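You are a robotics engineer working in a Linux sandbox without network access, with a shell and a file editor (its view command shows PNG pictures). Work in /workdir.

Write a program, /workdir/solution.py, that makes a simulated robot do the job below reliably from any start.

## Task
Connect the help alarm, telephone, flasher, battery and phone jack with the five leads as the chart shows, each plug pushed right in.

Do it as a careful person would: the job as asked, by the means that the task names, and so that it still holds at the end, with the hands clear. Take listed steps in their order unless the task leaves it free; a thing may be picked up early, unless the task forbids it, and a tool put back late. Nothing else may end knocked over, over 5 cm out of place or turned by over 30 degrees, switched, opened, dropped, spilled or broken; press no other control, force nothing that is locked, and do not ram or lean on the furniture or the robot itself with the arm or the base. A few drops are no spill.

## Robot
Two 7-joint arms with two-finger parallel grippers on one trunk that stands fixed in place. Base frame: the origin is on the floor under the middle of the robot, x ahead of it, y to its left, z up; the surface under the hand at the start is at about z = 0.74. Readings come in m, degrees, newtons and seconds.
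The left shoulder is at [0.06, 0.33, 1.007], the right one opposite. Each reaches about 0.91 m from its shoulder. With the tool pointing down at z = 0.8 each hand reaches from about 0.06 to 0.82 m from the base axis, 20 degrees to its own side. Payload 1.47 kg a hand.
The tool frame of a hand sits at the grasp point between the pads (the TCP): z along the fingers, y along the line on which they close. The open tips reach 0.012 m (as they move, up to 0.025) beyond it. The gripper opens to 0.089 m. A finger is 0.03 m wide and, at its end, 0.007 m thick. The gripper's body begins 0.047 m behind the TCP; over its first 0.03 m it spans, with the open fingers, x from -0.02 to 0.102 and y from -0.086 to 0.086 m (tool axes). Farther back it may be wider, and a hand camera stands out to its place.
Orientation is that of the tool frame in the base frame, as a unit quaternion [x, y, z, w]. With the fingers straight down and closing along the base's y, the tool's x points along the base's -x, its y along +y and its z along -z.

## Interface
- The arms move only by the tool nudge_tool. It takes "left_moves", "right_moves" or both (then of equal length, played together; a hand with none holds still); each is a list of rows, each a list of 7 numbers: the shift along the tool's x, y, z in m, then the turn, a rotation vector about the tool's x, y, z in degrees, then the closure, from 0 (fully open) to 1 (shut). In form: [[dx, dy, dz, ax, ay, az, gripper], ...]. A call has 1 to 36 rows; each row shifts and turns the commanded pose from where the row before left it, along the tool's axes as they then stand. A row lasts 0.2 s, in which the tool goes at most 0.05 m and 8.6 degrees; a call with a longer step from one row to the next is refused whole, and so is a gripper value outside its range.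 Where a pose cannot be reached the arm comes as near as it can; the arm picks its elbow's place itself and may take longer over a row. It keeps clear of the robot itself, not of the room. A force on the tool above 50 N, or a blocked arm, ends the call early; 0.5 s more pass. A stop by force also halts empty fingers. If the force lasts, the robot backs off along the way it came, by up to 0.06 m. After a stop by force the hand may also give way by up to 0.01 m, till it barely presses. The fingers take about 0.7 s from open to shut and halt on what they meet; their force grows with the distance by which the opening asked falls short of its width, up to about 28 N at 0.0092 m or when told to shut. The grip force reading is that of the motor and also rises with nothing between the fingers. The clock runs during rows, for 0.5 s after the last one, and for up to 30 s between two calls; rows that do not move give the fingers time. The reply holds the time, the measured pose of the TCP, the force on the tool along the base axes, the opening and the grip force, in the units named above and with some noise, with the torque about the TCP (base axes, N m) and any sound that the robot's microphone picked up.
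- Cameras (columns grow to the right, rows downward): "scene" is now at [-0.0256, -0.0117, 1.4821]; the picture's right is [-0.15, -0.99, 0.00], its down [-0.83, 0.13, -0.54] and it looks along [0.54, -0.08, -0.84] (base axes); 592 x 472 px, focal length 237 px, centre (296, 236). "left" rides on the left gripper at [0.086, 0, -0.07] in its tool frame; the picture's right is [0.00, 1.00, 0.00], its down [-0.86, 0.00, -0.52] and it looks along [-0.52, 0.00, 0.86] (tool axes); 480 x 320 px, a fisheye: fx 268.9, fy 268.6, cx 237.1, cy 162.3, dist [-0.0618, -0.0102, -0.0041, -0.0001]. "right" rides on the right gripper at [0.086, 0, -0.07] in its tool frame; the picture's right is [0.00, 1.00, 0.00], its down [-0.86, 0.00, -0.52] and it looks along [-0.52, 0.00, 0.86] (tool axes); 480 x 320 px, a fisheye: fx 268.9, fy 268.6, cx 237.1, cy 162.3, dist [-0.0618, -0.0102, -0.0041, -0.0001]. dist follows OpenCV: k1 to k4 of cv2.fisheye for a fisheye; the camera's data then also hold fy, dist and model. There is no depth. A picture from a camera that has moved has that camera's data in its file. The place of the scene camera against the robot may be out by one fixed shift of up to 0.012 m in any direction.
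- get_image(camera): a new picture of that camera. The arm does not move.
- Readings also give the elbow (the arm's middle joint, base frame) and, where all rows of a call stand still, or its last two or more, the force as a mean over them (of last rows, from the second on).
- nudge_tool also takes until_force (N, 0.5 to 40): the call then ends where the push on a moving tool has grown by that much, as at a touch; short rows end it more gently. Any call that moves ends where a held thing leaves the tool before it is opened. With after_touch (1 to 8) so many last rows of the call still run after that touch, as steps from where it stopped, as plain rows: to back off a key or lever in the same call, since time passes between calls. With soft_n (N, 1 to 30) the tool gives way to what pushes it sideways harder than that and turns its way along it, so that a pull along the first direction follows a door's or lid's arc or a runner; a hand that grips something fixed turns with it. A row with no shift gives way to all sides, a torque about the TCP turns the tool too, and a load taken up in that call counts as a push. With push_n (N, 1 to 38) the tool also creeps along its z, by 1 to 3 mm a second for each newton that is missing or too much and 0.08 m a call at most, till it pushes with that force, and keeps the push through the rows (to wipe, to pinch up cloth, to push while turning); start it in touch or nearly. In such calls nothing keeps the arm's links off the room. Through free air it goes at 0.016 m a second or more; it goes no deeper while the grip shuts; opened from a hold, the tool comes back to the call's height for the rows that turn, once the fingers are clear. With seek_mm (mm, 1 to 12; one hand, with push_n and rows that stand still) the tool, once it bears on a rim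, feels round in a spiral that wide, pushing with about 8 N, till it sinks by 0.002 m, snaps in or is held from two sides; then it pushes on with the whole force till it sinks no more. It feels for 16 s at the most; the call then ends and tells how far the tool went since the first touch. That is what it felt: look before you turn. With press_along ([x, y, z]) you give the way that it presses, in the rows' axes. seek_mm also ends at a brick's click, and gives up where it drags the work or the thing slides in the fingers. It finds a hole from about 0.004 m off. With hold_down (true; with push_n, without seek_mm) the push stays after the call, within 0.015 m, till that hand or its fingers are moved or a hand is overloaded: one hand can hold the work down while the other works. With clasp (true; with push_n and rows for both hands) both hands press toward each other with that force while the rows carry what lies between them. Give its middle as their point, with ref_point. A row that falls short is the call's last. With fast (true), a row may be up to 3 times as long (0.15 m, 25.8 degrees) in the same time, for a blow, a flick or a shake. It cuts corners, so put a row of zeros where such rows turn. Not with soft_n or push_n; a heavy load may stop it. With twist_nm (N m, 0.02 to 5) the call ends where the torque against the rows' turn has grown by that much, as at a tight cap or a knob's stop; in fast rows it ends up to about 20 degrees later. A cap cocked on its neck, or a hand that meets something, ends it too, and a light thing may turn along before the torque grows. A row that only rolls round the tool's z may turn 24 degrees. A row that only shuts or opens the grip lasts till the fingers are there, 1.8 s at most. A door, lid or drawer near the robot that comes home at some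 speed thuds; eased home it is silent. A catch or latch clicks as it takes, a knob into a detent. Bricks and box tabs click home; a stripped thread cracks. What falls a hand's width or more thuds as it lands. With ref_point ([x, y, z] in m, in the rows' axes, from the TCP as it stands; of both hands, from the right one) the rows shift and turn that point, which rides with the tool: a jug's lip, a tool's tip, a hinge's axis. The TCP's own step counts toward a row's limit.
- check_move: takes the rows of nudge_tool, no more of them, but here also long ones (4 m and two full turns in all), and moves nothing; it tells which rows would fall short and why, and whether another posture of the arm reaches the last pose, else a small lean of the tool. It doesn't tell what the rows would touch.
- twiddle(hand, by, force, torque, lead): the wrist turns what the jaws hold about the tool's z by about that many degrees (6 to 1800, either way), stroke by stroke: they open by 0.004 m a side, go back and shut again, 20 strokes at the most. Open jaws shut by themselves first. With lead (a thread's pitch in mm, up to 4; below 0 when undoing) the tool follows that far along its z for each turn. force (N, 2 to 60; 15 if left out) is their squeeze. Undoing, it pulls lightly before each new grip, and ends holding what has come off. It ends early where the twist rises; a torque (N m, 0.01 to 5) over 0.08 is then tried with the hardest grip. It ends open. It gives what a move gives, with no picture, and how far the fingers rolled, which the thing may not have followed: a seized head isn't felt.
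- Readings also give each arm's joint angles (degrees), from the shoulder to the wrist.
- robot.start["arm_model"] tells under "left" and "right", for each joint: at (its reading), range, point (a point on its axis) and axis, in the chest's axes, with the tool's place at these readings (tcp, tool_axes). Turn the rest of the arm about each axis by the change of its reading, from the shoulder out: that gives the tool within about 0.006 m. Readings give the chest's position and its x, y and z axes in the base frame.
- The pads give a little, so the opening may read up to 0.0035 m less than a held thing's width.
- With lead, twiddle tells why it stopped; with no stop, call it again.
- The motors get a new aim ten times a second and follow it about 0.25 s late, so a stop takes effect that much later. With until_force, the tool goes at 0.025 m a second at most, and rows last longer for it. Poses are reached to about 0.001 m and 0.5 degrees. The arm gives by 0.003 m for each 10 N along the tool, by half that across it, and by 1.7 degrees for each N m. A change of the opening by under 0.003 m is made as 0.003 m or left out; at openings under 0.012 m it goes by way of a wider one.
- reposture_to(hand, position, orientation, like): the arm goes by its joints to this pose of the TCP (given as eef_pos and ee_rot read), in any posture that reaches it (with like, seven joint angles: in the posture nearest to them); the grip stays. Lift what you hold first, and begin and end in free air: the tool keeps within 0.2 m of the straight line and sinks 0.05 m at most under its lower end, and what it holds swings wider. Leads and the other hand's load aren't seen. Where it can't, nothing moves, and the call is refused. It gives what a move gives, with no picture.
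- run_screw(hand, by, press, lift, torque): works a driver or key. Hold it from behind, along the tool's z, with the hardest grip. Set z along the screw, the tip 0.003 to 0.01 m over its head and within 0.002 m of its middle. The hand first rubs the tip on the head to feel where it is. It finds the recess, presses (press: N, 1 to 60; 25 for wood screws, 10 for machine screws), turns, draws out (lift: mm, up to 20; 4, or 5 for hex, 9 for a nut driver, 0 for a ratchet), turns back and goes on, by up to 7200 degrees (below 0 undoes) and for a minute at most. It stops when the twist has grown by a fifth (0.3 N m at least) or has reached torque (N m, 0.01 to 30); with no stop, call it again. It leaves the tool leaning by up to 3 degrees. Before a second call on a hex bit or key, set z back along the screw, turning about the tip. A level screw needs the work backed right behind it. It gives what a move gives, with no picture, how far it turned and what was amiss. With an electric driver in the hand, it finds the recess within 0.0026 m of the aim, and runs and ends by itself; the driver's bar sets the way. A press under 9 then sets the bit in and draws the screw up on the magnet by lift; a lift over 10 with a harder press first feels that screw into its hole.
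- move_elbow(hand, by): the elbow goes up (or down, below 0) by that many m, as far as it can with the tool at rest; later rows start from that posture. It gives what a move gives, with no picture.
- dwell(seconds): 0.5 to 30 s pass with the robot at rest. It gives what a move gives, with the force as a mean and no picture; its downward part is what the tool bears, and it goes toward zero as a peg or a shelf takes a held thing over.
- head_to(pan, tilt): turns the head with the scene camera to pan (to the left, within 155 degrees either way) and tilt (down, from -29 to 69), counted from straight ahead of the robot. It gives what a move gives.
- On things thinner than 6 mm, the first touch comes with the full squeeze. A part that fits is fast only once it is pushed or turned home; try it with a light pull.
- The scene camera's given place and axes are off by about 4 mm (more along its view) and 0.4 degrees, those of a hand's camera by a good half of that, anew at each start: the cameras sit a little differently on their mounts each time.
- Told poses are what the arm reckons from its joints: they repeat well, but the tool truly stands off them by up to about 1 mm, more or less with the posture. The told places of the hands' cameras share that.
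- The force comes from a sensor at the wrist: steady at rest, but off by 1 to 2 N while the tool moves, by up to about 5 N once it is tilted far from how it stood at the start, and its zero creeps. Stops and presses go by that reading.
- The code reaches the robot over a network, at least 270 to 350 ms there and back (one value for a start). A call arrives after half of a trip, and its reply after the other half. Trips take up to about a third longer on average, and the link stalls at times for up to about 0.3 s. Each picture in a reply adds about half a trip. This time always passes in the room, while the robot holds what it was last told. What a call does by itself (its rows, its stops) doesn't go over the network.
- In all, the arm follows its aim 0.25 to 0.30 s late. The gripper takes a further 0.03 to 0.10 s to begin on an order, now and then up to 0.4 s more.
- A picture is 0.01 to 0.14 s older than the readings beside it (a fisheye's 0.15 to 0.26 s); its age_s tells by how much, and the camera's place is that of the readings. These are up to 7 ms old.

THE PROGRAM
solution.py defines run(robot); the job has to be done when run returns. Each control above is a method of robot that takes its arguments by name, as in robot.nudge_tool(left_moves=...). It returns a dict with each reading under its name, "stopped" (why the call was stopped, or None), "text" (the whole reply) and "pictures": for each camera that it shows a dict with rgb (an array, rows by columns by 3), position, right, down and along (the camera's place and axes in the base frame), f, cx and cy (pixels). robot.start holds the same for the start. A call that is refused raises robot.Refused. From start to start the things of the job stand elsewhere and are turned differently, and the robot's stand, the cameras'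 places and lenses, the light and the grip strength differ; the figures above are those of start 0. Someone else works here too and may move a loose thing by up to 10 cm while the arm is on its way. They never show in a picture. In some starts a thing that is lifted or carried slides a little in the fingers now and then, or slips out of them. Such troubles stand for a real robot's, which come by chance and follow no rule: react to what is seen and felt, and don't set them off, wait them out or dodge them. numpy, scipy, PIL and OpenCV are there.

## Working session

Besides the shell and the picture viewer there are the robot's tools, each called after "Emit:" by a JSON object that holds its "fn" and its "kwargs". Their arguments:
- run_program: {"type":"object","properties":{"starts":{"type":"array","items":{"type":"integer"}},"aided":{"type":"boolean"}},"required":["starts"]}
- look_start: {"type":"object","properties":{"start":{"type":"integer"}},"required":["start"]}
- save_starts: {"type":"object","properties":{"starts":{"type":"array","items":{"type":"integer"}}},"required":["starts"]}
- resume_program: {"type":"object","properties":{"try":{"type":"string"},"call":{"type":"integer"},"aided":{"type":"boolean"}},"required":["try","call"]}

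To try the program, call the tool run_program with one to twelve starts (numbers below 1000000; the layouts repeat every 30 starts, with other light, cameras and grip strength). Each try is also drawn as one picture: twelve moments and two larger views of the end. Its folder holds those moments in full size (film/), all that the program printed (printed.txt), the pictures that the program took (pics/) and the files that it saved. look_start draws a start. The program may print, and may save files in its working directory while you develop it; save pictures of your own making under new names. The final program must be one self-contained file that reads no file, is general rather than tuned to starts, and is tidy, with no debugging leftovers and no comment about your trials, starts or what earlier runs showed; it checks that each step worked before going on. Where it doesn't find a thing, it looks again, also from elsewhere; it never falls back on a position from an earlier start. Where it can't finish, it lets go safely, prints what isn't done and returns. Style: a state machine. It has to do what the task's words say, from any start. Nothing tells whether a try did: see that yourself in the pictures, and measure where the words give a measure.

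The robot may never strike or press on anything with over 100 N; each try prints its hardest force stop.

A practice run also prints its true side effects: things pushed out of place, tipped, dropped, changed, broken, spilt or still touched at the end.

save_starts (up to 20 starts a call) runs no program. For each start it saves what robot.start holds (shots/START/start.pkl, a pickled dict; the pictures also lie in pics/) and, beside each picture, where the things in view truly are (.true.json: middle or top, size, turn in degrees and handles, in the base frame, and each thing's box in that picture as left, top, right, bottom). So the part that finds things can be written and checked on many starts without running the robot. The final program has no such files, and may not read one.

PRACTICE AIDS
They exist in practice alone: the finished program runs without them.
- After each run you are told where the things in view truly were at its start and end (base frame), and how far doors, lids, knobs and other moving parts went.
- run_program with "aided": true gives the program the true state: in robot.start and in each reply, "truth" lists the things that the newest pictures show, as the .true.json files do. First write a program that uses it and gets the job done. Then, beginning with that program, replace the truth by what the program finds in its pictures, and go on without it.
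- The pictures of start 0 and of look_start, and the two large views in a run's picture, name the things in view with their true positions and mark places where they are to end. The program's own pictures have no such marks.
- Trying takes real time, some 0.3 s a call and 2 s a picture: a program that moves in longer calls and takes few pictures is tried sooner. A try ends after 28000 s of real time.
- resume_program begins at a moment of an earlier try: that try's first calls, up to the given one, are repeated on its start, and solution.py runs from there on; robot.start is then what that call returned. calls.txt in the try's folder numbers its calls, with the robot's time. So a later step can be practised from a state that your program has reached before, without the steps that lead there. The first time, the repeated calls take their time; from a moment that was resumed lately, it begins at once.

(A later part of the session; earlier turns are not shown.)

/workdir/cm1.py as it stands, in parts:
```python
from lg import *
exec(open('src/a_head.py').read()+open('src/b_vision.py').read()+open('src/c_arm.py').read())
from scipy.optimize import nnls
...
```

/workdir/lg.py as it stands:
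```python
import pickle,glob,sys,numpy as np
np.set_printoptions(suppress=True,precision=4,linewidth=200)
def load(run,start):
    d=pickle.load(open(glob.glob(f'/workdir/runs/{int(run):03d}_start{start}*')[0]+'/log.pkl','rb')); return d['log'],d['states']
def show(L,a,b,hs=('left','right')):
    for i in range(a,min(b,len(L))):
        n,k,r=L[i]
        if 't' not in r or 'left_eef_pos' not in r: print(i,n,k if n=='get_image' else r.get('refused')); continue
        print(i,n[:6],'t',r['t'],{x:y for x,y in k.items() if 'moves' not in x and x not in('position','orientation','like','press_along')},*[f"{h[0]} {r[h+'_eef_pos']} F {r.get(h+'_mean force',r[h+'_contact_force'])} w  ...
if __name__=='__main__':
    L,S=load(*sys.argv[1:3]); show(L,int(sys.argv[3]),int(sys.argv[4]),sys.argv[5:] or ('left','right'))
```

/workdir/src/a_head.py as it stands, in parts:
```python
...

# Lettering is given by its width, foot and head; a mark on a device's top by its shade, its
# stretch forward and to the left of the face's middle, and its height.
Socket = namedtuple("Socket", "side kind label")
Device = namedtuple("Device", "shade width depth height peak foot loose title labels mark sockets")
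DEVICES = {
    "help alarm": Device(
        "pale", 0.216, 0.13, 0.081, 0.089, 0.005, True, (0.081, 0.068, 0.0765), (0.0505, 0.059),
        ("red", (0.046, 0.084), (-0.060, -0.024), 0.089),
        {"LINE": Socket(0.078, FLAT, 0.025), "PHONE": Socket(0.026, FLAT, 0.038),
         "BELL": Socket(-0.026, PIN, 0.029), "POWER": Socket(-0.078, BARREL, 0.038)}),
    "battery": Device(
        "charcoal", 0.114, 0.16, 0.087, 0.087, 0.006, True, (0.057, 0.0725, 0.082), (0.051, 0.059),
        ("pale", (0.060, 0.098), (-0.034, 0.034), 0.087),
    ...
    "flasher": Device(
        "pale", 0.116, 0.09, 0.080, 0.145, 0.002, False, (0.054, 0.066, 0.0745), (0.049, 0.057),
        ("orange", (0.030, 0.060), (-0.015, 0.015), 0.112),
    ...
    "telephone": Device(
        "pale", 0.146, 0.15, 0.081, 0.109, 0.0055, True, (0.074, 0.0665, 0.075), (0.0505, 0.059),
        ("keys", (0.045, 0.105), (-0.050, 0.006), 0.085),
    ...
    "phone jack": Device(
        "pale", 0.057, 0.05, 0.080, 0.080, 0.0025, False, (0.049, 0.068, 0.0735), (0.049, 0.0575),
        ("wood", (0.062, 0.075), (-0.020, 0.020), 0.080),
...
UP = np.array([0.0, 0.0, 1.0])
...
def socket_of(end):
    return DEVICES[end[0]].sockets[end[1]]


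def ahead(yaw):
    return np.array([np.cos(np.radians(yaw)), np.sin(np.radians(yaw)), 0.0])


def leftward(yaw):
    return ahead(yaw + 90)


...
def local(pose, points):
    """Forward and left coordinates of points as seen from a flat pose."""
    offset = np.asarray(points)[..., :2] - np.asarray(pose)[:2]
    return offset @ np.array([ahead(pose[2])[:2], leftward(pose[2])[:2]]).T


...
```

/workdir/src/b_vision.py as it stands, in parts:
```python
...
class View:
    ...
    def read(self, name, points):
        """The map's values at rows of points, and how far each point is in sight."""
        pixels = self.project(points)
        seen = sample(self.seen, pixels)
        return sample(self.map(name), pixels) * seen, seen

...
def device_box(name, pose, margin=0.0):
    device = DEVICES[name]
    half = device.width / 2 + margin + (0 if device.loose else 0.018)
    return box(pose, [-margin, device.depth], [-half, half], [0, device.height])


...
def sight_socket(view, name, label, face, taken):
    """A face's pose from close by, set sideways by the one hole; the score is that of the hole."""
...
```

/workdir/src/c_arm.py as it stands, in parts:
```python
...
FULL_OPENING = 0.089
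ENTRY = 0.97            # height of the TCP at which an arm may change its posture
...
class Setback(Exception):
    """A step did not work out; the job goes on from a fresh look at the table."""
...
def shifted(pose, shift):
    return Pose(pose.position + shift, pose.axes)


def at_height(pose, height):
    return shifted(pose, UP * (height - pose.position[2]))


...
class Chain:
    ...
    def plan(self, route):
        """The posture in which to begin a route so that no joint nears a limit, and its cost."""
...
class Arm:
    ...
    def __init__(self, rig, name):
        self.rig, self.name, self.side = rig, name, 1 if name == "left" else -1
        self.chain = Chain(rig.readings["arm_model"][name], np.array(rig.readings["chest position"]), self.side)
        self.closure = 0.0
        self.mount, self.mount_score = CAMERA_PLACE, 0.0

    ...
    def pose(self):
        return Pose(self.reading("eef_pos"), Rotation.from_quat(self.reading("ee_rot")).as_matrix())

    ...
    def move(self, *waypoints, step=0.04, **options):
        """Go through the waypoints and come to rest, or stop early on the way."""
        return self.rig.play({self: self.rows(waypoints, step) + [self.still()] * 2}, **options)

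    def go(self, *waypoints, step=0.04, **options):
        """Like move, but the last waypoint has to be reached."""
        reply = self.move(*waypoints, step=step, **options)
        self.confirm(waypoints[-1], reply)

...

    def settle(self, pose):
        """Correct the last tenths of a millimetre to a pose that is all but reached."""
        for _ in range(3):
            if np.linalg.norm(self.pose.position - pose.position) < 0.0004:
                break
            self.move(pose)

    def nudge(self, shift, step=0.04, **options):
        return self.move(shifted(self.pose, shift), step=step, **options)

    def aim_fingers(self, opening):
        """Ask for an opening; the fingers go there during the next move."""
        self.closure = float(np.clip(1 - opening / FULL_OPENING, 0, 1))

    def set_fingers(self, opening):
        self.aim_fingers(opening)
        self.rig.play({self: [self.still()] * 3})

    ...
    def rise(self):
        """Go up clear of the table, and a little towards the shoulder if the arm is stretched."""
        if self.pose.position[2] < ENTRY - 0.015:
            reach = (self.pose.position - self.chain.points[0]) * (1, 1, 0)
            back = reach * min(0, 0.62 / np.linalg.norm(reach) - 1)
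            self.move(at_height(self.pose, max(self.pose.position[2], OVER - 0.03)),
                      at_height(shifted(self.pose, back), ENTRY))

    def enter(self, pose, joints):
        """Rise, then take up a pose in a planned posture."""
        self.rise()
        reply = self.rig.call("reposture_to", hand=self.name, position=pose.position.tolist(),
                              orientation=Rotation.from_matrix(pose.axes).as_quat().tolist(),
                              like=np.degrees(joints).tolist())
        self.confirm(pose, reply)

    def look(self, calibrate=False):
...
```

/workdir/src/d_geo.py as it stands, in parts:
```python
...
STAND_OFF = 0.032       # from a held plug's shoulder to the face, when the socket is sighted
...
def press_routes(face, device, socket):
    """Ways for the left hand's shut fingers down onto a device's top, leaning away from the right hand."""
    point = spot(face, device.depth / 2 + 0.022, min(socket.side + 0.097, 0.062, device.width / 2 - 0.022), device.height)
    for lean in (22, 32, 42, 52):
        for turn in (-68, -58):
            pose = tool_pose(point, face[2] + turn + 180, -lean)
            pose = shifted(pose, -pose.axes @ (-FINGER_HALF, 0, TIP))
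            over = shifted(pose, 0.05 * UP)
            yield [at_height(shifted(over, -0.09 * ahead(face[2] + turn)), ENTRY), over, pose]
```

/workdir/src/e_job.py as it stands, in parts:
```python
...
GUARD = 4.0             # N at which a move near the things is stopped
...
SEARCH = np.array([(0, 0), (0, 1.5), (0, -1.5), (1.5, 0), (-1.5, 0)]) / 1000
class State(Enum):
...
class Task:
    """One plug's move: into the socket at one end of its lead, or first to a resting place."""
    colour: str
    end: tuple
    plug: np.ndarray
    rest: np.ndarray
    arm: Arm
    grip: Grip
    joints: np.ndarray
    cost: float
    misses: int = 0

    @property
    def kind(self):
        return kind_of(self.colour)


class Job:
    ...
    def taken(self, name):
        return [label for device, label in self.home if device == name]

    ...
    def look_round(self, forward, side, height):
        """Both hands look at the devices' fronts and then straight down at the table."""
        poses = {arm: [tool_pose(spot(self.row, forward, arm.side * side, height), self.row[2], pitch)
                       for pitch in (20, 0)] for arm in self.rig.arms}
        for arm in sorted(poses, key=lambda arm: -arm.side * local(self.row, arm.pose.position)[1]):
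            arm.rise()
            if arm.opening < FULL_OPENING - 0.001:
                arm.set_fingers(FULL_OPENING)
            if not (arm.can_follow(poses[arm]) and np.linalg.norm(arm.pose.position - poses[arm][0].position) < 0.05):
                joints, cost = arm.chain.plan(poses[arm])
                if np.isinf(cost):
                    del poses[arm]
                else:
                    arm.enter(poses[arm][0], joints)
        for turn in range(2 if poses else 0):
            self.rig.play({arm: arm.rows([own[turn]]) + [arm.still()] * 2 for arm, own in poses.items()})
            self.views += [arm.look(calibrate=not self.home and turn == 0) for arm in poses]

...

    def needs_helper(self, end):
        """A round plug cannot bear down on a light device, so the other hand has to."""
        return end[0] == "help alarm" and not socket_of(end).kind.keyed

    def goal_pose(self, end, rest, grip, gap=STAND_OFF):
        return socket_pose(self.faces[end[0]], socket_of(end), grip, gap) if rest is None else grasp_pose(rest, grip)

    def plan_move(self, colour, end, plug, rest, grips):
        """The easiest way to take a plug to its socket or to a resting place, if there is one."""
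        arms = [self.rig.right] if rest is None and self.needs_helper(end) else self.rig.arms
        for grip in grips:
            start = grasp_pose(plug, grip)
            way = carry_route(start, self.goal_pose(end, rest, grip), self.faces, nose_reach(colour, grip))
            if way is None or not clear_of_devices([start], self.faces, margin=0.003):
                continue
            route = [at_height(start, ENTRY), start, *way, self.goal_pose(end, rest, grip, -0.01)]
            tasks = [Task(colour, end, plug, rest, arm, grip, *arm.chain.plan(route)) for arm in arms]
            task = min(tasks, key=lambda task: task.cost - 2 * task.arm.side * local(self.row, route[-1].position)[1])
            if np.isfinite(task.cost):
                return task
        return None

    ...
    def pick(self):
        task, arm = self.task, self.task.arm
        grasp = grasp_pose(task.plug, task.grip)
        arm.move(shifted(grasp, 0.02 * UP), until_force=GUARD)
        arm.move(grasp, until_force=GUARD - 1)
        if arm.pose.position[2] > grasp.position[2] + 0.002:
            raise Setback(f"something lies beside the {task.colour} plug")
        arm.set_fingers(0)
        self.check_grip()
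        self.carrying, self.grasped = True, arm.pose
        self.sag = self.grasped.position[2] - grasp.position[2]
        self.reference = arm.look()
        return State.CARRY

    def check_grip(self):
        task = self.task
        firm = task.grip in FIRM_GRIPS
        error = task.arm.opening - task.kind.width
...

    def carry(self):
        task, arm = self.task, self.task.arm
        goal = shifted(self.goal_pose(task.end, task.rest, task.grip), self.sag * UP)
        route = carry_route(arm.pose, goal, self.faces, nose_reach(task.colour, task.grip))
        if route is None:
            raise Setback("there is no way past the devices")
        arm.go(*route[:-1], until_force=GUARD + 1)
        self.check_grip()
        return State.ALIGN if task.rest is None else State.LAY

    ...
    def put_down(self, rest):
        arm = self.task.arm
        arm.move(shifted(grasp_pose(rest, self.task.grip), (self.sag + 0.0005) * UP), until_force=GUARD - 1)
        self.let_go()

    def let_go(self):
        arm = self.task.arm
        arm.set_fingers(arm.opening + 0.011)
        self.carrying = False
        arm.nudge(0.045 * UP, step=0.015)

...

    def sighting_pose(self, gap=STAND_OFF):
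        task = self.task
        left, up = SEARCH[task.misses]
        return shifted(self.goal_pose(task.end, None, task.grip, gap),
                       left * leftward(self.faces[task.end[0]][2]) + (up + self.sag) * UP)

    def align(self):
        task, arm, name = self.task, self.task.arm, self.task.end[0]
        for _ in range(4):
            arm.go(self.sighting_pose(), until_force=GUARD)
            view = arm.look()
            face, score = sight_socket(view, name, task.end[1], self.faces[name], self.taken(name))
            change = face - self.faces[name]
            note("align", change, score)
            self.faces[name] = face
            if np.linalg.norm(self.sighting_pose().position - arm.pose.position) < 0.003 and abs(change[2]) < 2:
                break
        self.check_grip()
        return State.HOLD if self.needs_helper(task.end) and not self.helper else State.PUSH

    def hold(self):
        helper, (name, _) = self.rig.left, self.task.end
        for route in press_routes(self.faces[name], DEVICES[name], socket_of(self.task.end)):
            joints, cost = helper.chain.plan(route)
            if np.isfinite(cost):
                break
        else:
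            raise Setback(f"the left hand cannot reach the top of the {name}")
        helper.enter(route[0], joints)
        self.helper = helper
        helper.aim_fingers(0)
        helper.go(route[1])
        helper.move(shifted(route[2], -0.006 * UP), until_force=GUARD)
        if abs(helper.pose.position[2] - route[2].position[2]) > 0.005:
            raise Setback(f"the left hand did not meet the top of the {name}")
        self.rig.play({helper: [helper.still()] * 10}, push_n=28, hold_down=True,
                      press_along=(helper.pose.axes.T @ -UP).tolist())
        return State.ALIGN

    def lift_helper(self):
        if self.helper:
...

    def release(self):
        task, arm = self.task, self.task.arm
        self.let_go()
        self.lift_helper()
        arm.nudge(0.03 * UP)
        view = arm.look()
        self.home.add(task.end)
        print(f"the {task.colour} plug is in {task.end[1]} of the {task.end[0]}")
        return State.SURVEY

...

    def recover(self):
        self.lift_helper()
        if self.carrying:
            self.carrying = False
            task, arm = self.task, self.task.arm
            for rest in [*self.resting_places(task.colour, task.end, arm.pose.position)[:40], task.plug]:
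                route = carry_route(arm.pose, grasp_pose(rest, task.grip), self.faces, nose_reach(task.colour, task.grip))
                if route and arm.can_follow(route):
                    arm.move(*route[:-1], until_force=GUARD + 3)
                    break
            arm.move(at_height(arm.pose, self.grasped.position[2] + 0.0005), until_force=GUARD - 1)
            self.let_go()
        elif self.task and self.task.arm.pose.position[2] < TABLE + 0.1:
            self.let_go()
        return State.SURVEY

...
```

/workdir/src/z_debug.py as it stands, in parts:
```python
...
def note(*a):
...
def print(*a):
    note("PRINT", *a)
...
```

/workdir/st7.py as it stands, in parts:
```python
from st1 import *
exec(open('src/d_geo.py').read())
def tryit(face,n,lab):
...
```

```bash
cd /workdir && python3 - <<'E'
import re
s=open('src/a_head.py').read()
s=s.replace('peak foot loose title','peak foot friction title')
s=s.replace('0.089, 0.005, True,','0.089, 0.005, 8.0,').replace('0.087, 0.006, True,','0.087, 0.006, 20.0,').replace('0.145, 0.002, False,','0.145, 0.002, FIXED,').replace('0.109, 0.0055, True,','0.109, 0.0055, 7.5,').replace('0.080, 0.0025, False,','0.080, 0.0025, FIXED,')
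s=s.replace('''# Lettering is given''','''FIXED = np.inf

# Friction is the push (N) that a device takes before it slides.
# Lettering is given''')
open('src/a_head.py','w').write(s)
s=open('src/b_vision.py').read()
s=s.replace('(0 if device.loose else 0.018)','(0.018 if device.friction == FIXED else 0)')
open('src/b_vision.py','w').write(s)
s=open('src/d_geo.py').read()
s=s.replace('(22, 32, 42, 52)','(28, 40, 52)')
open('src/d_geo.py','w').write(s)
s=open('src/c_arm.py').read()
a=s.index('    def settle(self'); b=s.index('    def nudge(self')
s=s[:a]+s[b:]
s=s.replace('''    def aim_fingers(self''','''    def press(self, shift):
        """Shift the hand's aim against something, keeping count of how far the hand lags behind it."""
        before = self.pose.position
        reply = self.nudge(shift, step=0.006)
        self.strain = self.strain + shift - (self.pose.position - before)
        if reply["stopped"]:
            self.strain = np.zeros(3)
            raise Setback(f"the {self.name} hand was stopped ({reply['stopped']})")

    def relax(self):
        if self.strain.any():
            self.nudge(-self.strain, step=0.008)
            self.strain = np.zeros(3)

    def give(self, force):
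        """Roughly how far the hand yields to a force; it does so most by a swing about the shoulder."""
        out = (self.pose.position - self.chain.points[0]) * (1, 1, 0)
        soft = 0.57 * out / np.linalg.norm(out) + 0.82 * UP
        return 0.00025 * force + 0.0008 * soft * (soft @ force)

    def aim_fingers(self''')
s=s.replace('''        self.closure = 0.0
''','''        self.closure, self.strain = 0.0, np.zeros(3)
''')
open('src/c_arm.py','w').write(s)

s=open('src/e_job.py').read()
s=s.replace('''    misses: int = 0
''','''    misses: int = 0         # how often the nose has met the socket's rim
    mouth: Pose = None      # the hand's pose with the nose at the socket's mouth
    zero: np.ndarray = None
    peak: float = 0.0       # the hardest push before the snap
''')
s=s.replace('''    def needs_helper(self, end):
        """A round plug cannot bear down on a light device, so the other hand has to."""
        return end[0] == "help alarm" and not socket_of(end).kind.keyed
''','''    def may_need_helper(self, end):
        """A round plug cannot bear down on a loose device, so the left hand may have to."""
        return DEVICES[end[0]].friction != FIXED and not socket_of(end).kind.keyed
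''').replace('self.needs_helper(end) else','self.may_need_helper(end) else')
s=s.replace('''            arm.rise()
            if arm.opening < FULL_OPENING - 0.001:
                arm.set_fingers(FULL_OPENING)
''','''            arm.rise()
            arm.aim_fingers(FULL_OPENING)
''')
s=s.replace('''        arm.move(shifted(grasp, 0.02 * UP), until_force=GUARD)
        arm.move(grasp, until_force=GUARD - 1)
''','''        arm.go(shifted(grasp, 0.015 * UP), until_force=GUARD)
        arm.move(grasp, step=0.003, until_force=GUARD - 1)
''')
s=s.replace('''        arm.go(*route[:-1], until_force=GUARD + 1)
''','''        arm.go(*(route if task.rest is None else route[:-1]), until_force=GUARD + 1)
''')
a=s.index('    def sighting_pose(self'); b=s.index('    def release(self')
s=s[:a]+'''    def sighting_pose(self, gap=STAND_OFF):
        task = self.task
        left, up = SEARCH[task.misses]
        return shifted(self.goal_pose(task.end, None, task.grip, gap),
                       left * leftward(self.faces[task.end[0]][2]) + (up + self.sag + 0.0004) * UP)

    def align(self):
        task, arm, name = self.task, self.task.arm, self.task.end[0]
        for _ in range(4):
            view = arm.look()
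            face, score = sight_socket(view, name, task.end[1], self.faces[name], self.taken(name))
            change = face - self.faces[name]
            note("align", change, score)
            self.faces[name] = face
            if np.linalg.norm(self.sighting_pose().position - arm.pose.position) < 0.004 and abs(change[2]) < 2:
                break
            arm.go(self.sighting_pose(), until_force=GUARD)
        self.check_grip()
        task.mouth, task.zero, task.peak = self.sighting_pose(task.kind.nose), arm.force, 0.0
        arm.go(self.sighting_pose(task.kind.nose + 0.003), step=0.008)
        self.rig.sounds.discard("snap")
        return State.PUSH

    def bearing(self, push):
        """How hard to bear down on the plug, so that a loose device does not slide under a push."""
        spare = DEVICES[self.task.end[0]].friction - push
        return 0.0 if self.helper else np.clip(5 - 0.9 * spare, 0, 21 if self.task.kind.keyed else 5)

    def push(self):
        """Push in short steps, giving way sideways, till the plug has snapped in and goes no further."""
        task, arm = self.task, self.task.arm
        yaw, friction = self.faces[task.end[0]][2], DEVICES[task.end[0]].friction
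        axes = np.array([ahead(yaw), leftward(yaw), UP])
        for _ in range(25):
            back, side, down = axes @ (arm.force - task.zero) * (-1, 1, 1)
            offset = axes @ (arm.pose.position - task.mouth.position)
            depth, snapped = offset[0], "snap" in self.rig.sounds
            note("push", *(1000 * offset), back, side, down, snapped)
            if not snapped:
                task.peak = max(task.peak, back)
            elif back > task.peak + (4 if task.kind.keyed else np.clip(19 - task.peak, 1, 5)):
                break
            on_rim = depth < 0.002 and back > min(friction - 2, 12)
            if on_rim or back > 39 or depth > task.kind.nose + 0.007:
                break
            if back > friction and self.may_need_helper(task.end) and not (snapped and friction > 15) and not self.helper:
                return State.HOLD
            if depth < 0 and back < 1:
                step = (0.002, 0, 0) - offset
            else:
                wanted = self.bearing(back + 2) if depth > 0.002 else 0
                step = (0.002 if depth < 0.003 or back > 30 else 0.003, 0.00015 * side,
                        np.clip(0.00025 * (down - wanted), -0.002, 0.001))
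            arm.press(step @ axes)
        arm.relax()
        if snapped:
            return State.RELEASE
        task.misses += 1
        if task.misses == len(SEARCH) or not on_rim:
            raise Setback(f"the {task.colour} plug did not go home ({1000 * depth:.0f} mm in, at {back:.0f} N)")
        arm.go(self.sighting_pose(), step=0.01)
        return State.ALIGN

    def hold(self):
        """The left hand's finger tips press straight down on the device, and draw it a little towards the plug."""
        helper, name = self.rig.left, self.task.end[0]
        for route in press_routes(self.faces[name], DEVICES[name], socket_of(self.task.end)):
            joints, cost = helper.chain.plan(route)
            if np.isfinite(cost):
                break
        else:
            raise Setback(f"the left hand cannot reach the top of the {name}")
        helper.enter(route[0], joints)
        self.helper = helper
        helper.aim_fingers(0)
        helper.go(route[1], shifted(route[2], 0.005 * UP), step=0.025)
        wanted = helper.force + (40 - DEVICES[name].friction) * UP + 4 * ahead(self.faces[name][2])
        helper.press(-0.008 * UP)
        for _ in range(7):
            note("hold", helper.force, wanted, 1000 * (helper.pose.position - route[2].position), 1000 * helper.strain)
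            if np.linalg.norm(helper.pose.position - route[2].position) > 0.012:
                break
            if np.linalg.norm(wanted - helper.force) < 4:
                return State.PUSH
            helper.press(-0.8 * helper.give(wanted - helper.force))
        raise Setback(f"the left hand found no hold on the {name}")

    def lift_helper(self):
        if self.helper:
            helper, self.helper = self.helper, None
            helper.relax()
            over = shifted(helper.pose, 0.05 * UP)
            helper.move(over, at_height(shifted(over, -0.09 * over.axes[:, 2]), ENTRY))

'''+s[b:]
s=s.replace('''        self.let_go()
        self.lift_helper()
        arm.nudge(0.03 * UP)
''','''        self.let_go()
        self.lift_helper()
''').replace('arm.nudge(0.045 * UP, step=0.015)','arm.nudge(0.06 * UP, step=0.02)')
s=s.replace('''    def recover(self):
        self.lift_helper()
        if self.carrying:
            self.carrying = False
            task, arm = self.task, self.task.arm
''','''    def recover(self):
        if self.carrying and self.task.mouth:
            self.task.arm.relax()
            self.task.arm.nudge(-0.03 * ahead(self.faces[self.task.end[0]][2]), step=0.005)
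        self.lift_helper()
        if self.carrying:
            self.carrying = False
            task, arm = self.task, self.task.arm
''')
open('src/e_job.py','w').write(s)
E
./build.sh 0
cat > an1.py <<'E'
from lg import *
exec(open('src/a_head.py').read())
TN={'help alarm':'help alarm unit','telephone':'big button telephone','battery':'backup power pack'}
def tface(t): y=t['yaw']+90; return np.r_[(np.array(t['centre'])-ahead(y)*t['size'][1]/2)[:2],y]
def truth(L,i,name,back=60):
    for j in range(i,max(-1,i-back),-1):
        T=[t for t in L[j][2].get('truth',[]) if t['name']==name]
        if T: return T
    return []
if __name__=='__main__':
  for s in sys.argv[2:]:
    L,S=load(sys.argv[1],s)
    for k,(n,i,sn) in enumerate(S):
        if n in('align','push') and S[k-1][0] in ('carry','align'):
            d=sn['task']['end'][0]; T=truth(L,i-1,TN.get(d))
            f=sn['faces'][d]
            print(s,n,sn['task']['end'],(np.r_[local(tface(T[0]),f)*1000,f[2]-tface(T[0])[2]].round(1) if T else f),end=' | ' if n=='align' else '\n')
E
python3 an1.py 10 0 31 34
```

```text
1362 solution.py
0 align ('battery', '12 V') [-4.2  0.3  0.5] | 0 push ('battery', '12 V') [-2.7 -0.  -2.3]
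0 align ('help alarm', 'POWER') [-4.6 -1.   0.4] | 0 push ('help alarm', 'POWER') [-1.5 -0.5  0.3]
0 align ('battery', '5 V') [-4.2  0.3 -0.1] | 0 push ('battery', '5 V') [-2.9 -0.4  5. ]
31 align ('battery', '12 V') [-1.3  1.2 -0.2] | 31 push ('battery', '12 V') [-0.5  0.4 -2.8]
31 align ('help alarm', 'POWER') [-1.1 -1.7  0.2] | 31 push ('help alarm', 'POWER') [-0.3 -0.2  1. ]
31 align ('help alarm', 'POWER') [-1.3 -0.9  0.5] | 31 push ('help alarm', 'POWER') [-1.3  0.3  0.7]
31 align ('battery', '5 V') [-1.5  1.1 -0.2] | 31 push ('battery', '5 V') [-1.6  0.5  3. ]
34 align ('battery', '12 V') [-1.5 -0.4  0. ] | 34 push ('battery', '12 V') [-0.9 -0.3 -1.5]
34 align ('help alarm', 'POWER') [-1.3  0.1 -0.2] | 34 push ('help alarm', 'POWER') [0.3 1.  0.8]
34 align ('flasher', 'POWER') [ 0.5942 -0.3458 -7.36  ] | 34 push ('flasher', 'POWER') [ 0.5964 -0.3463 -6.04  ]
```

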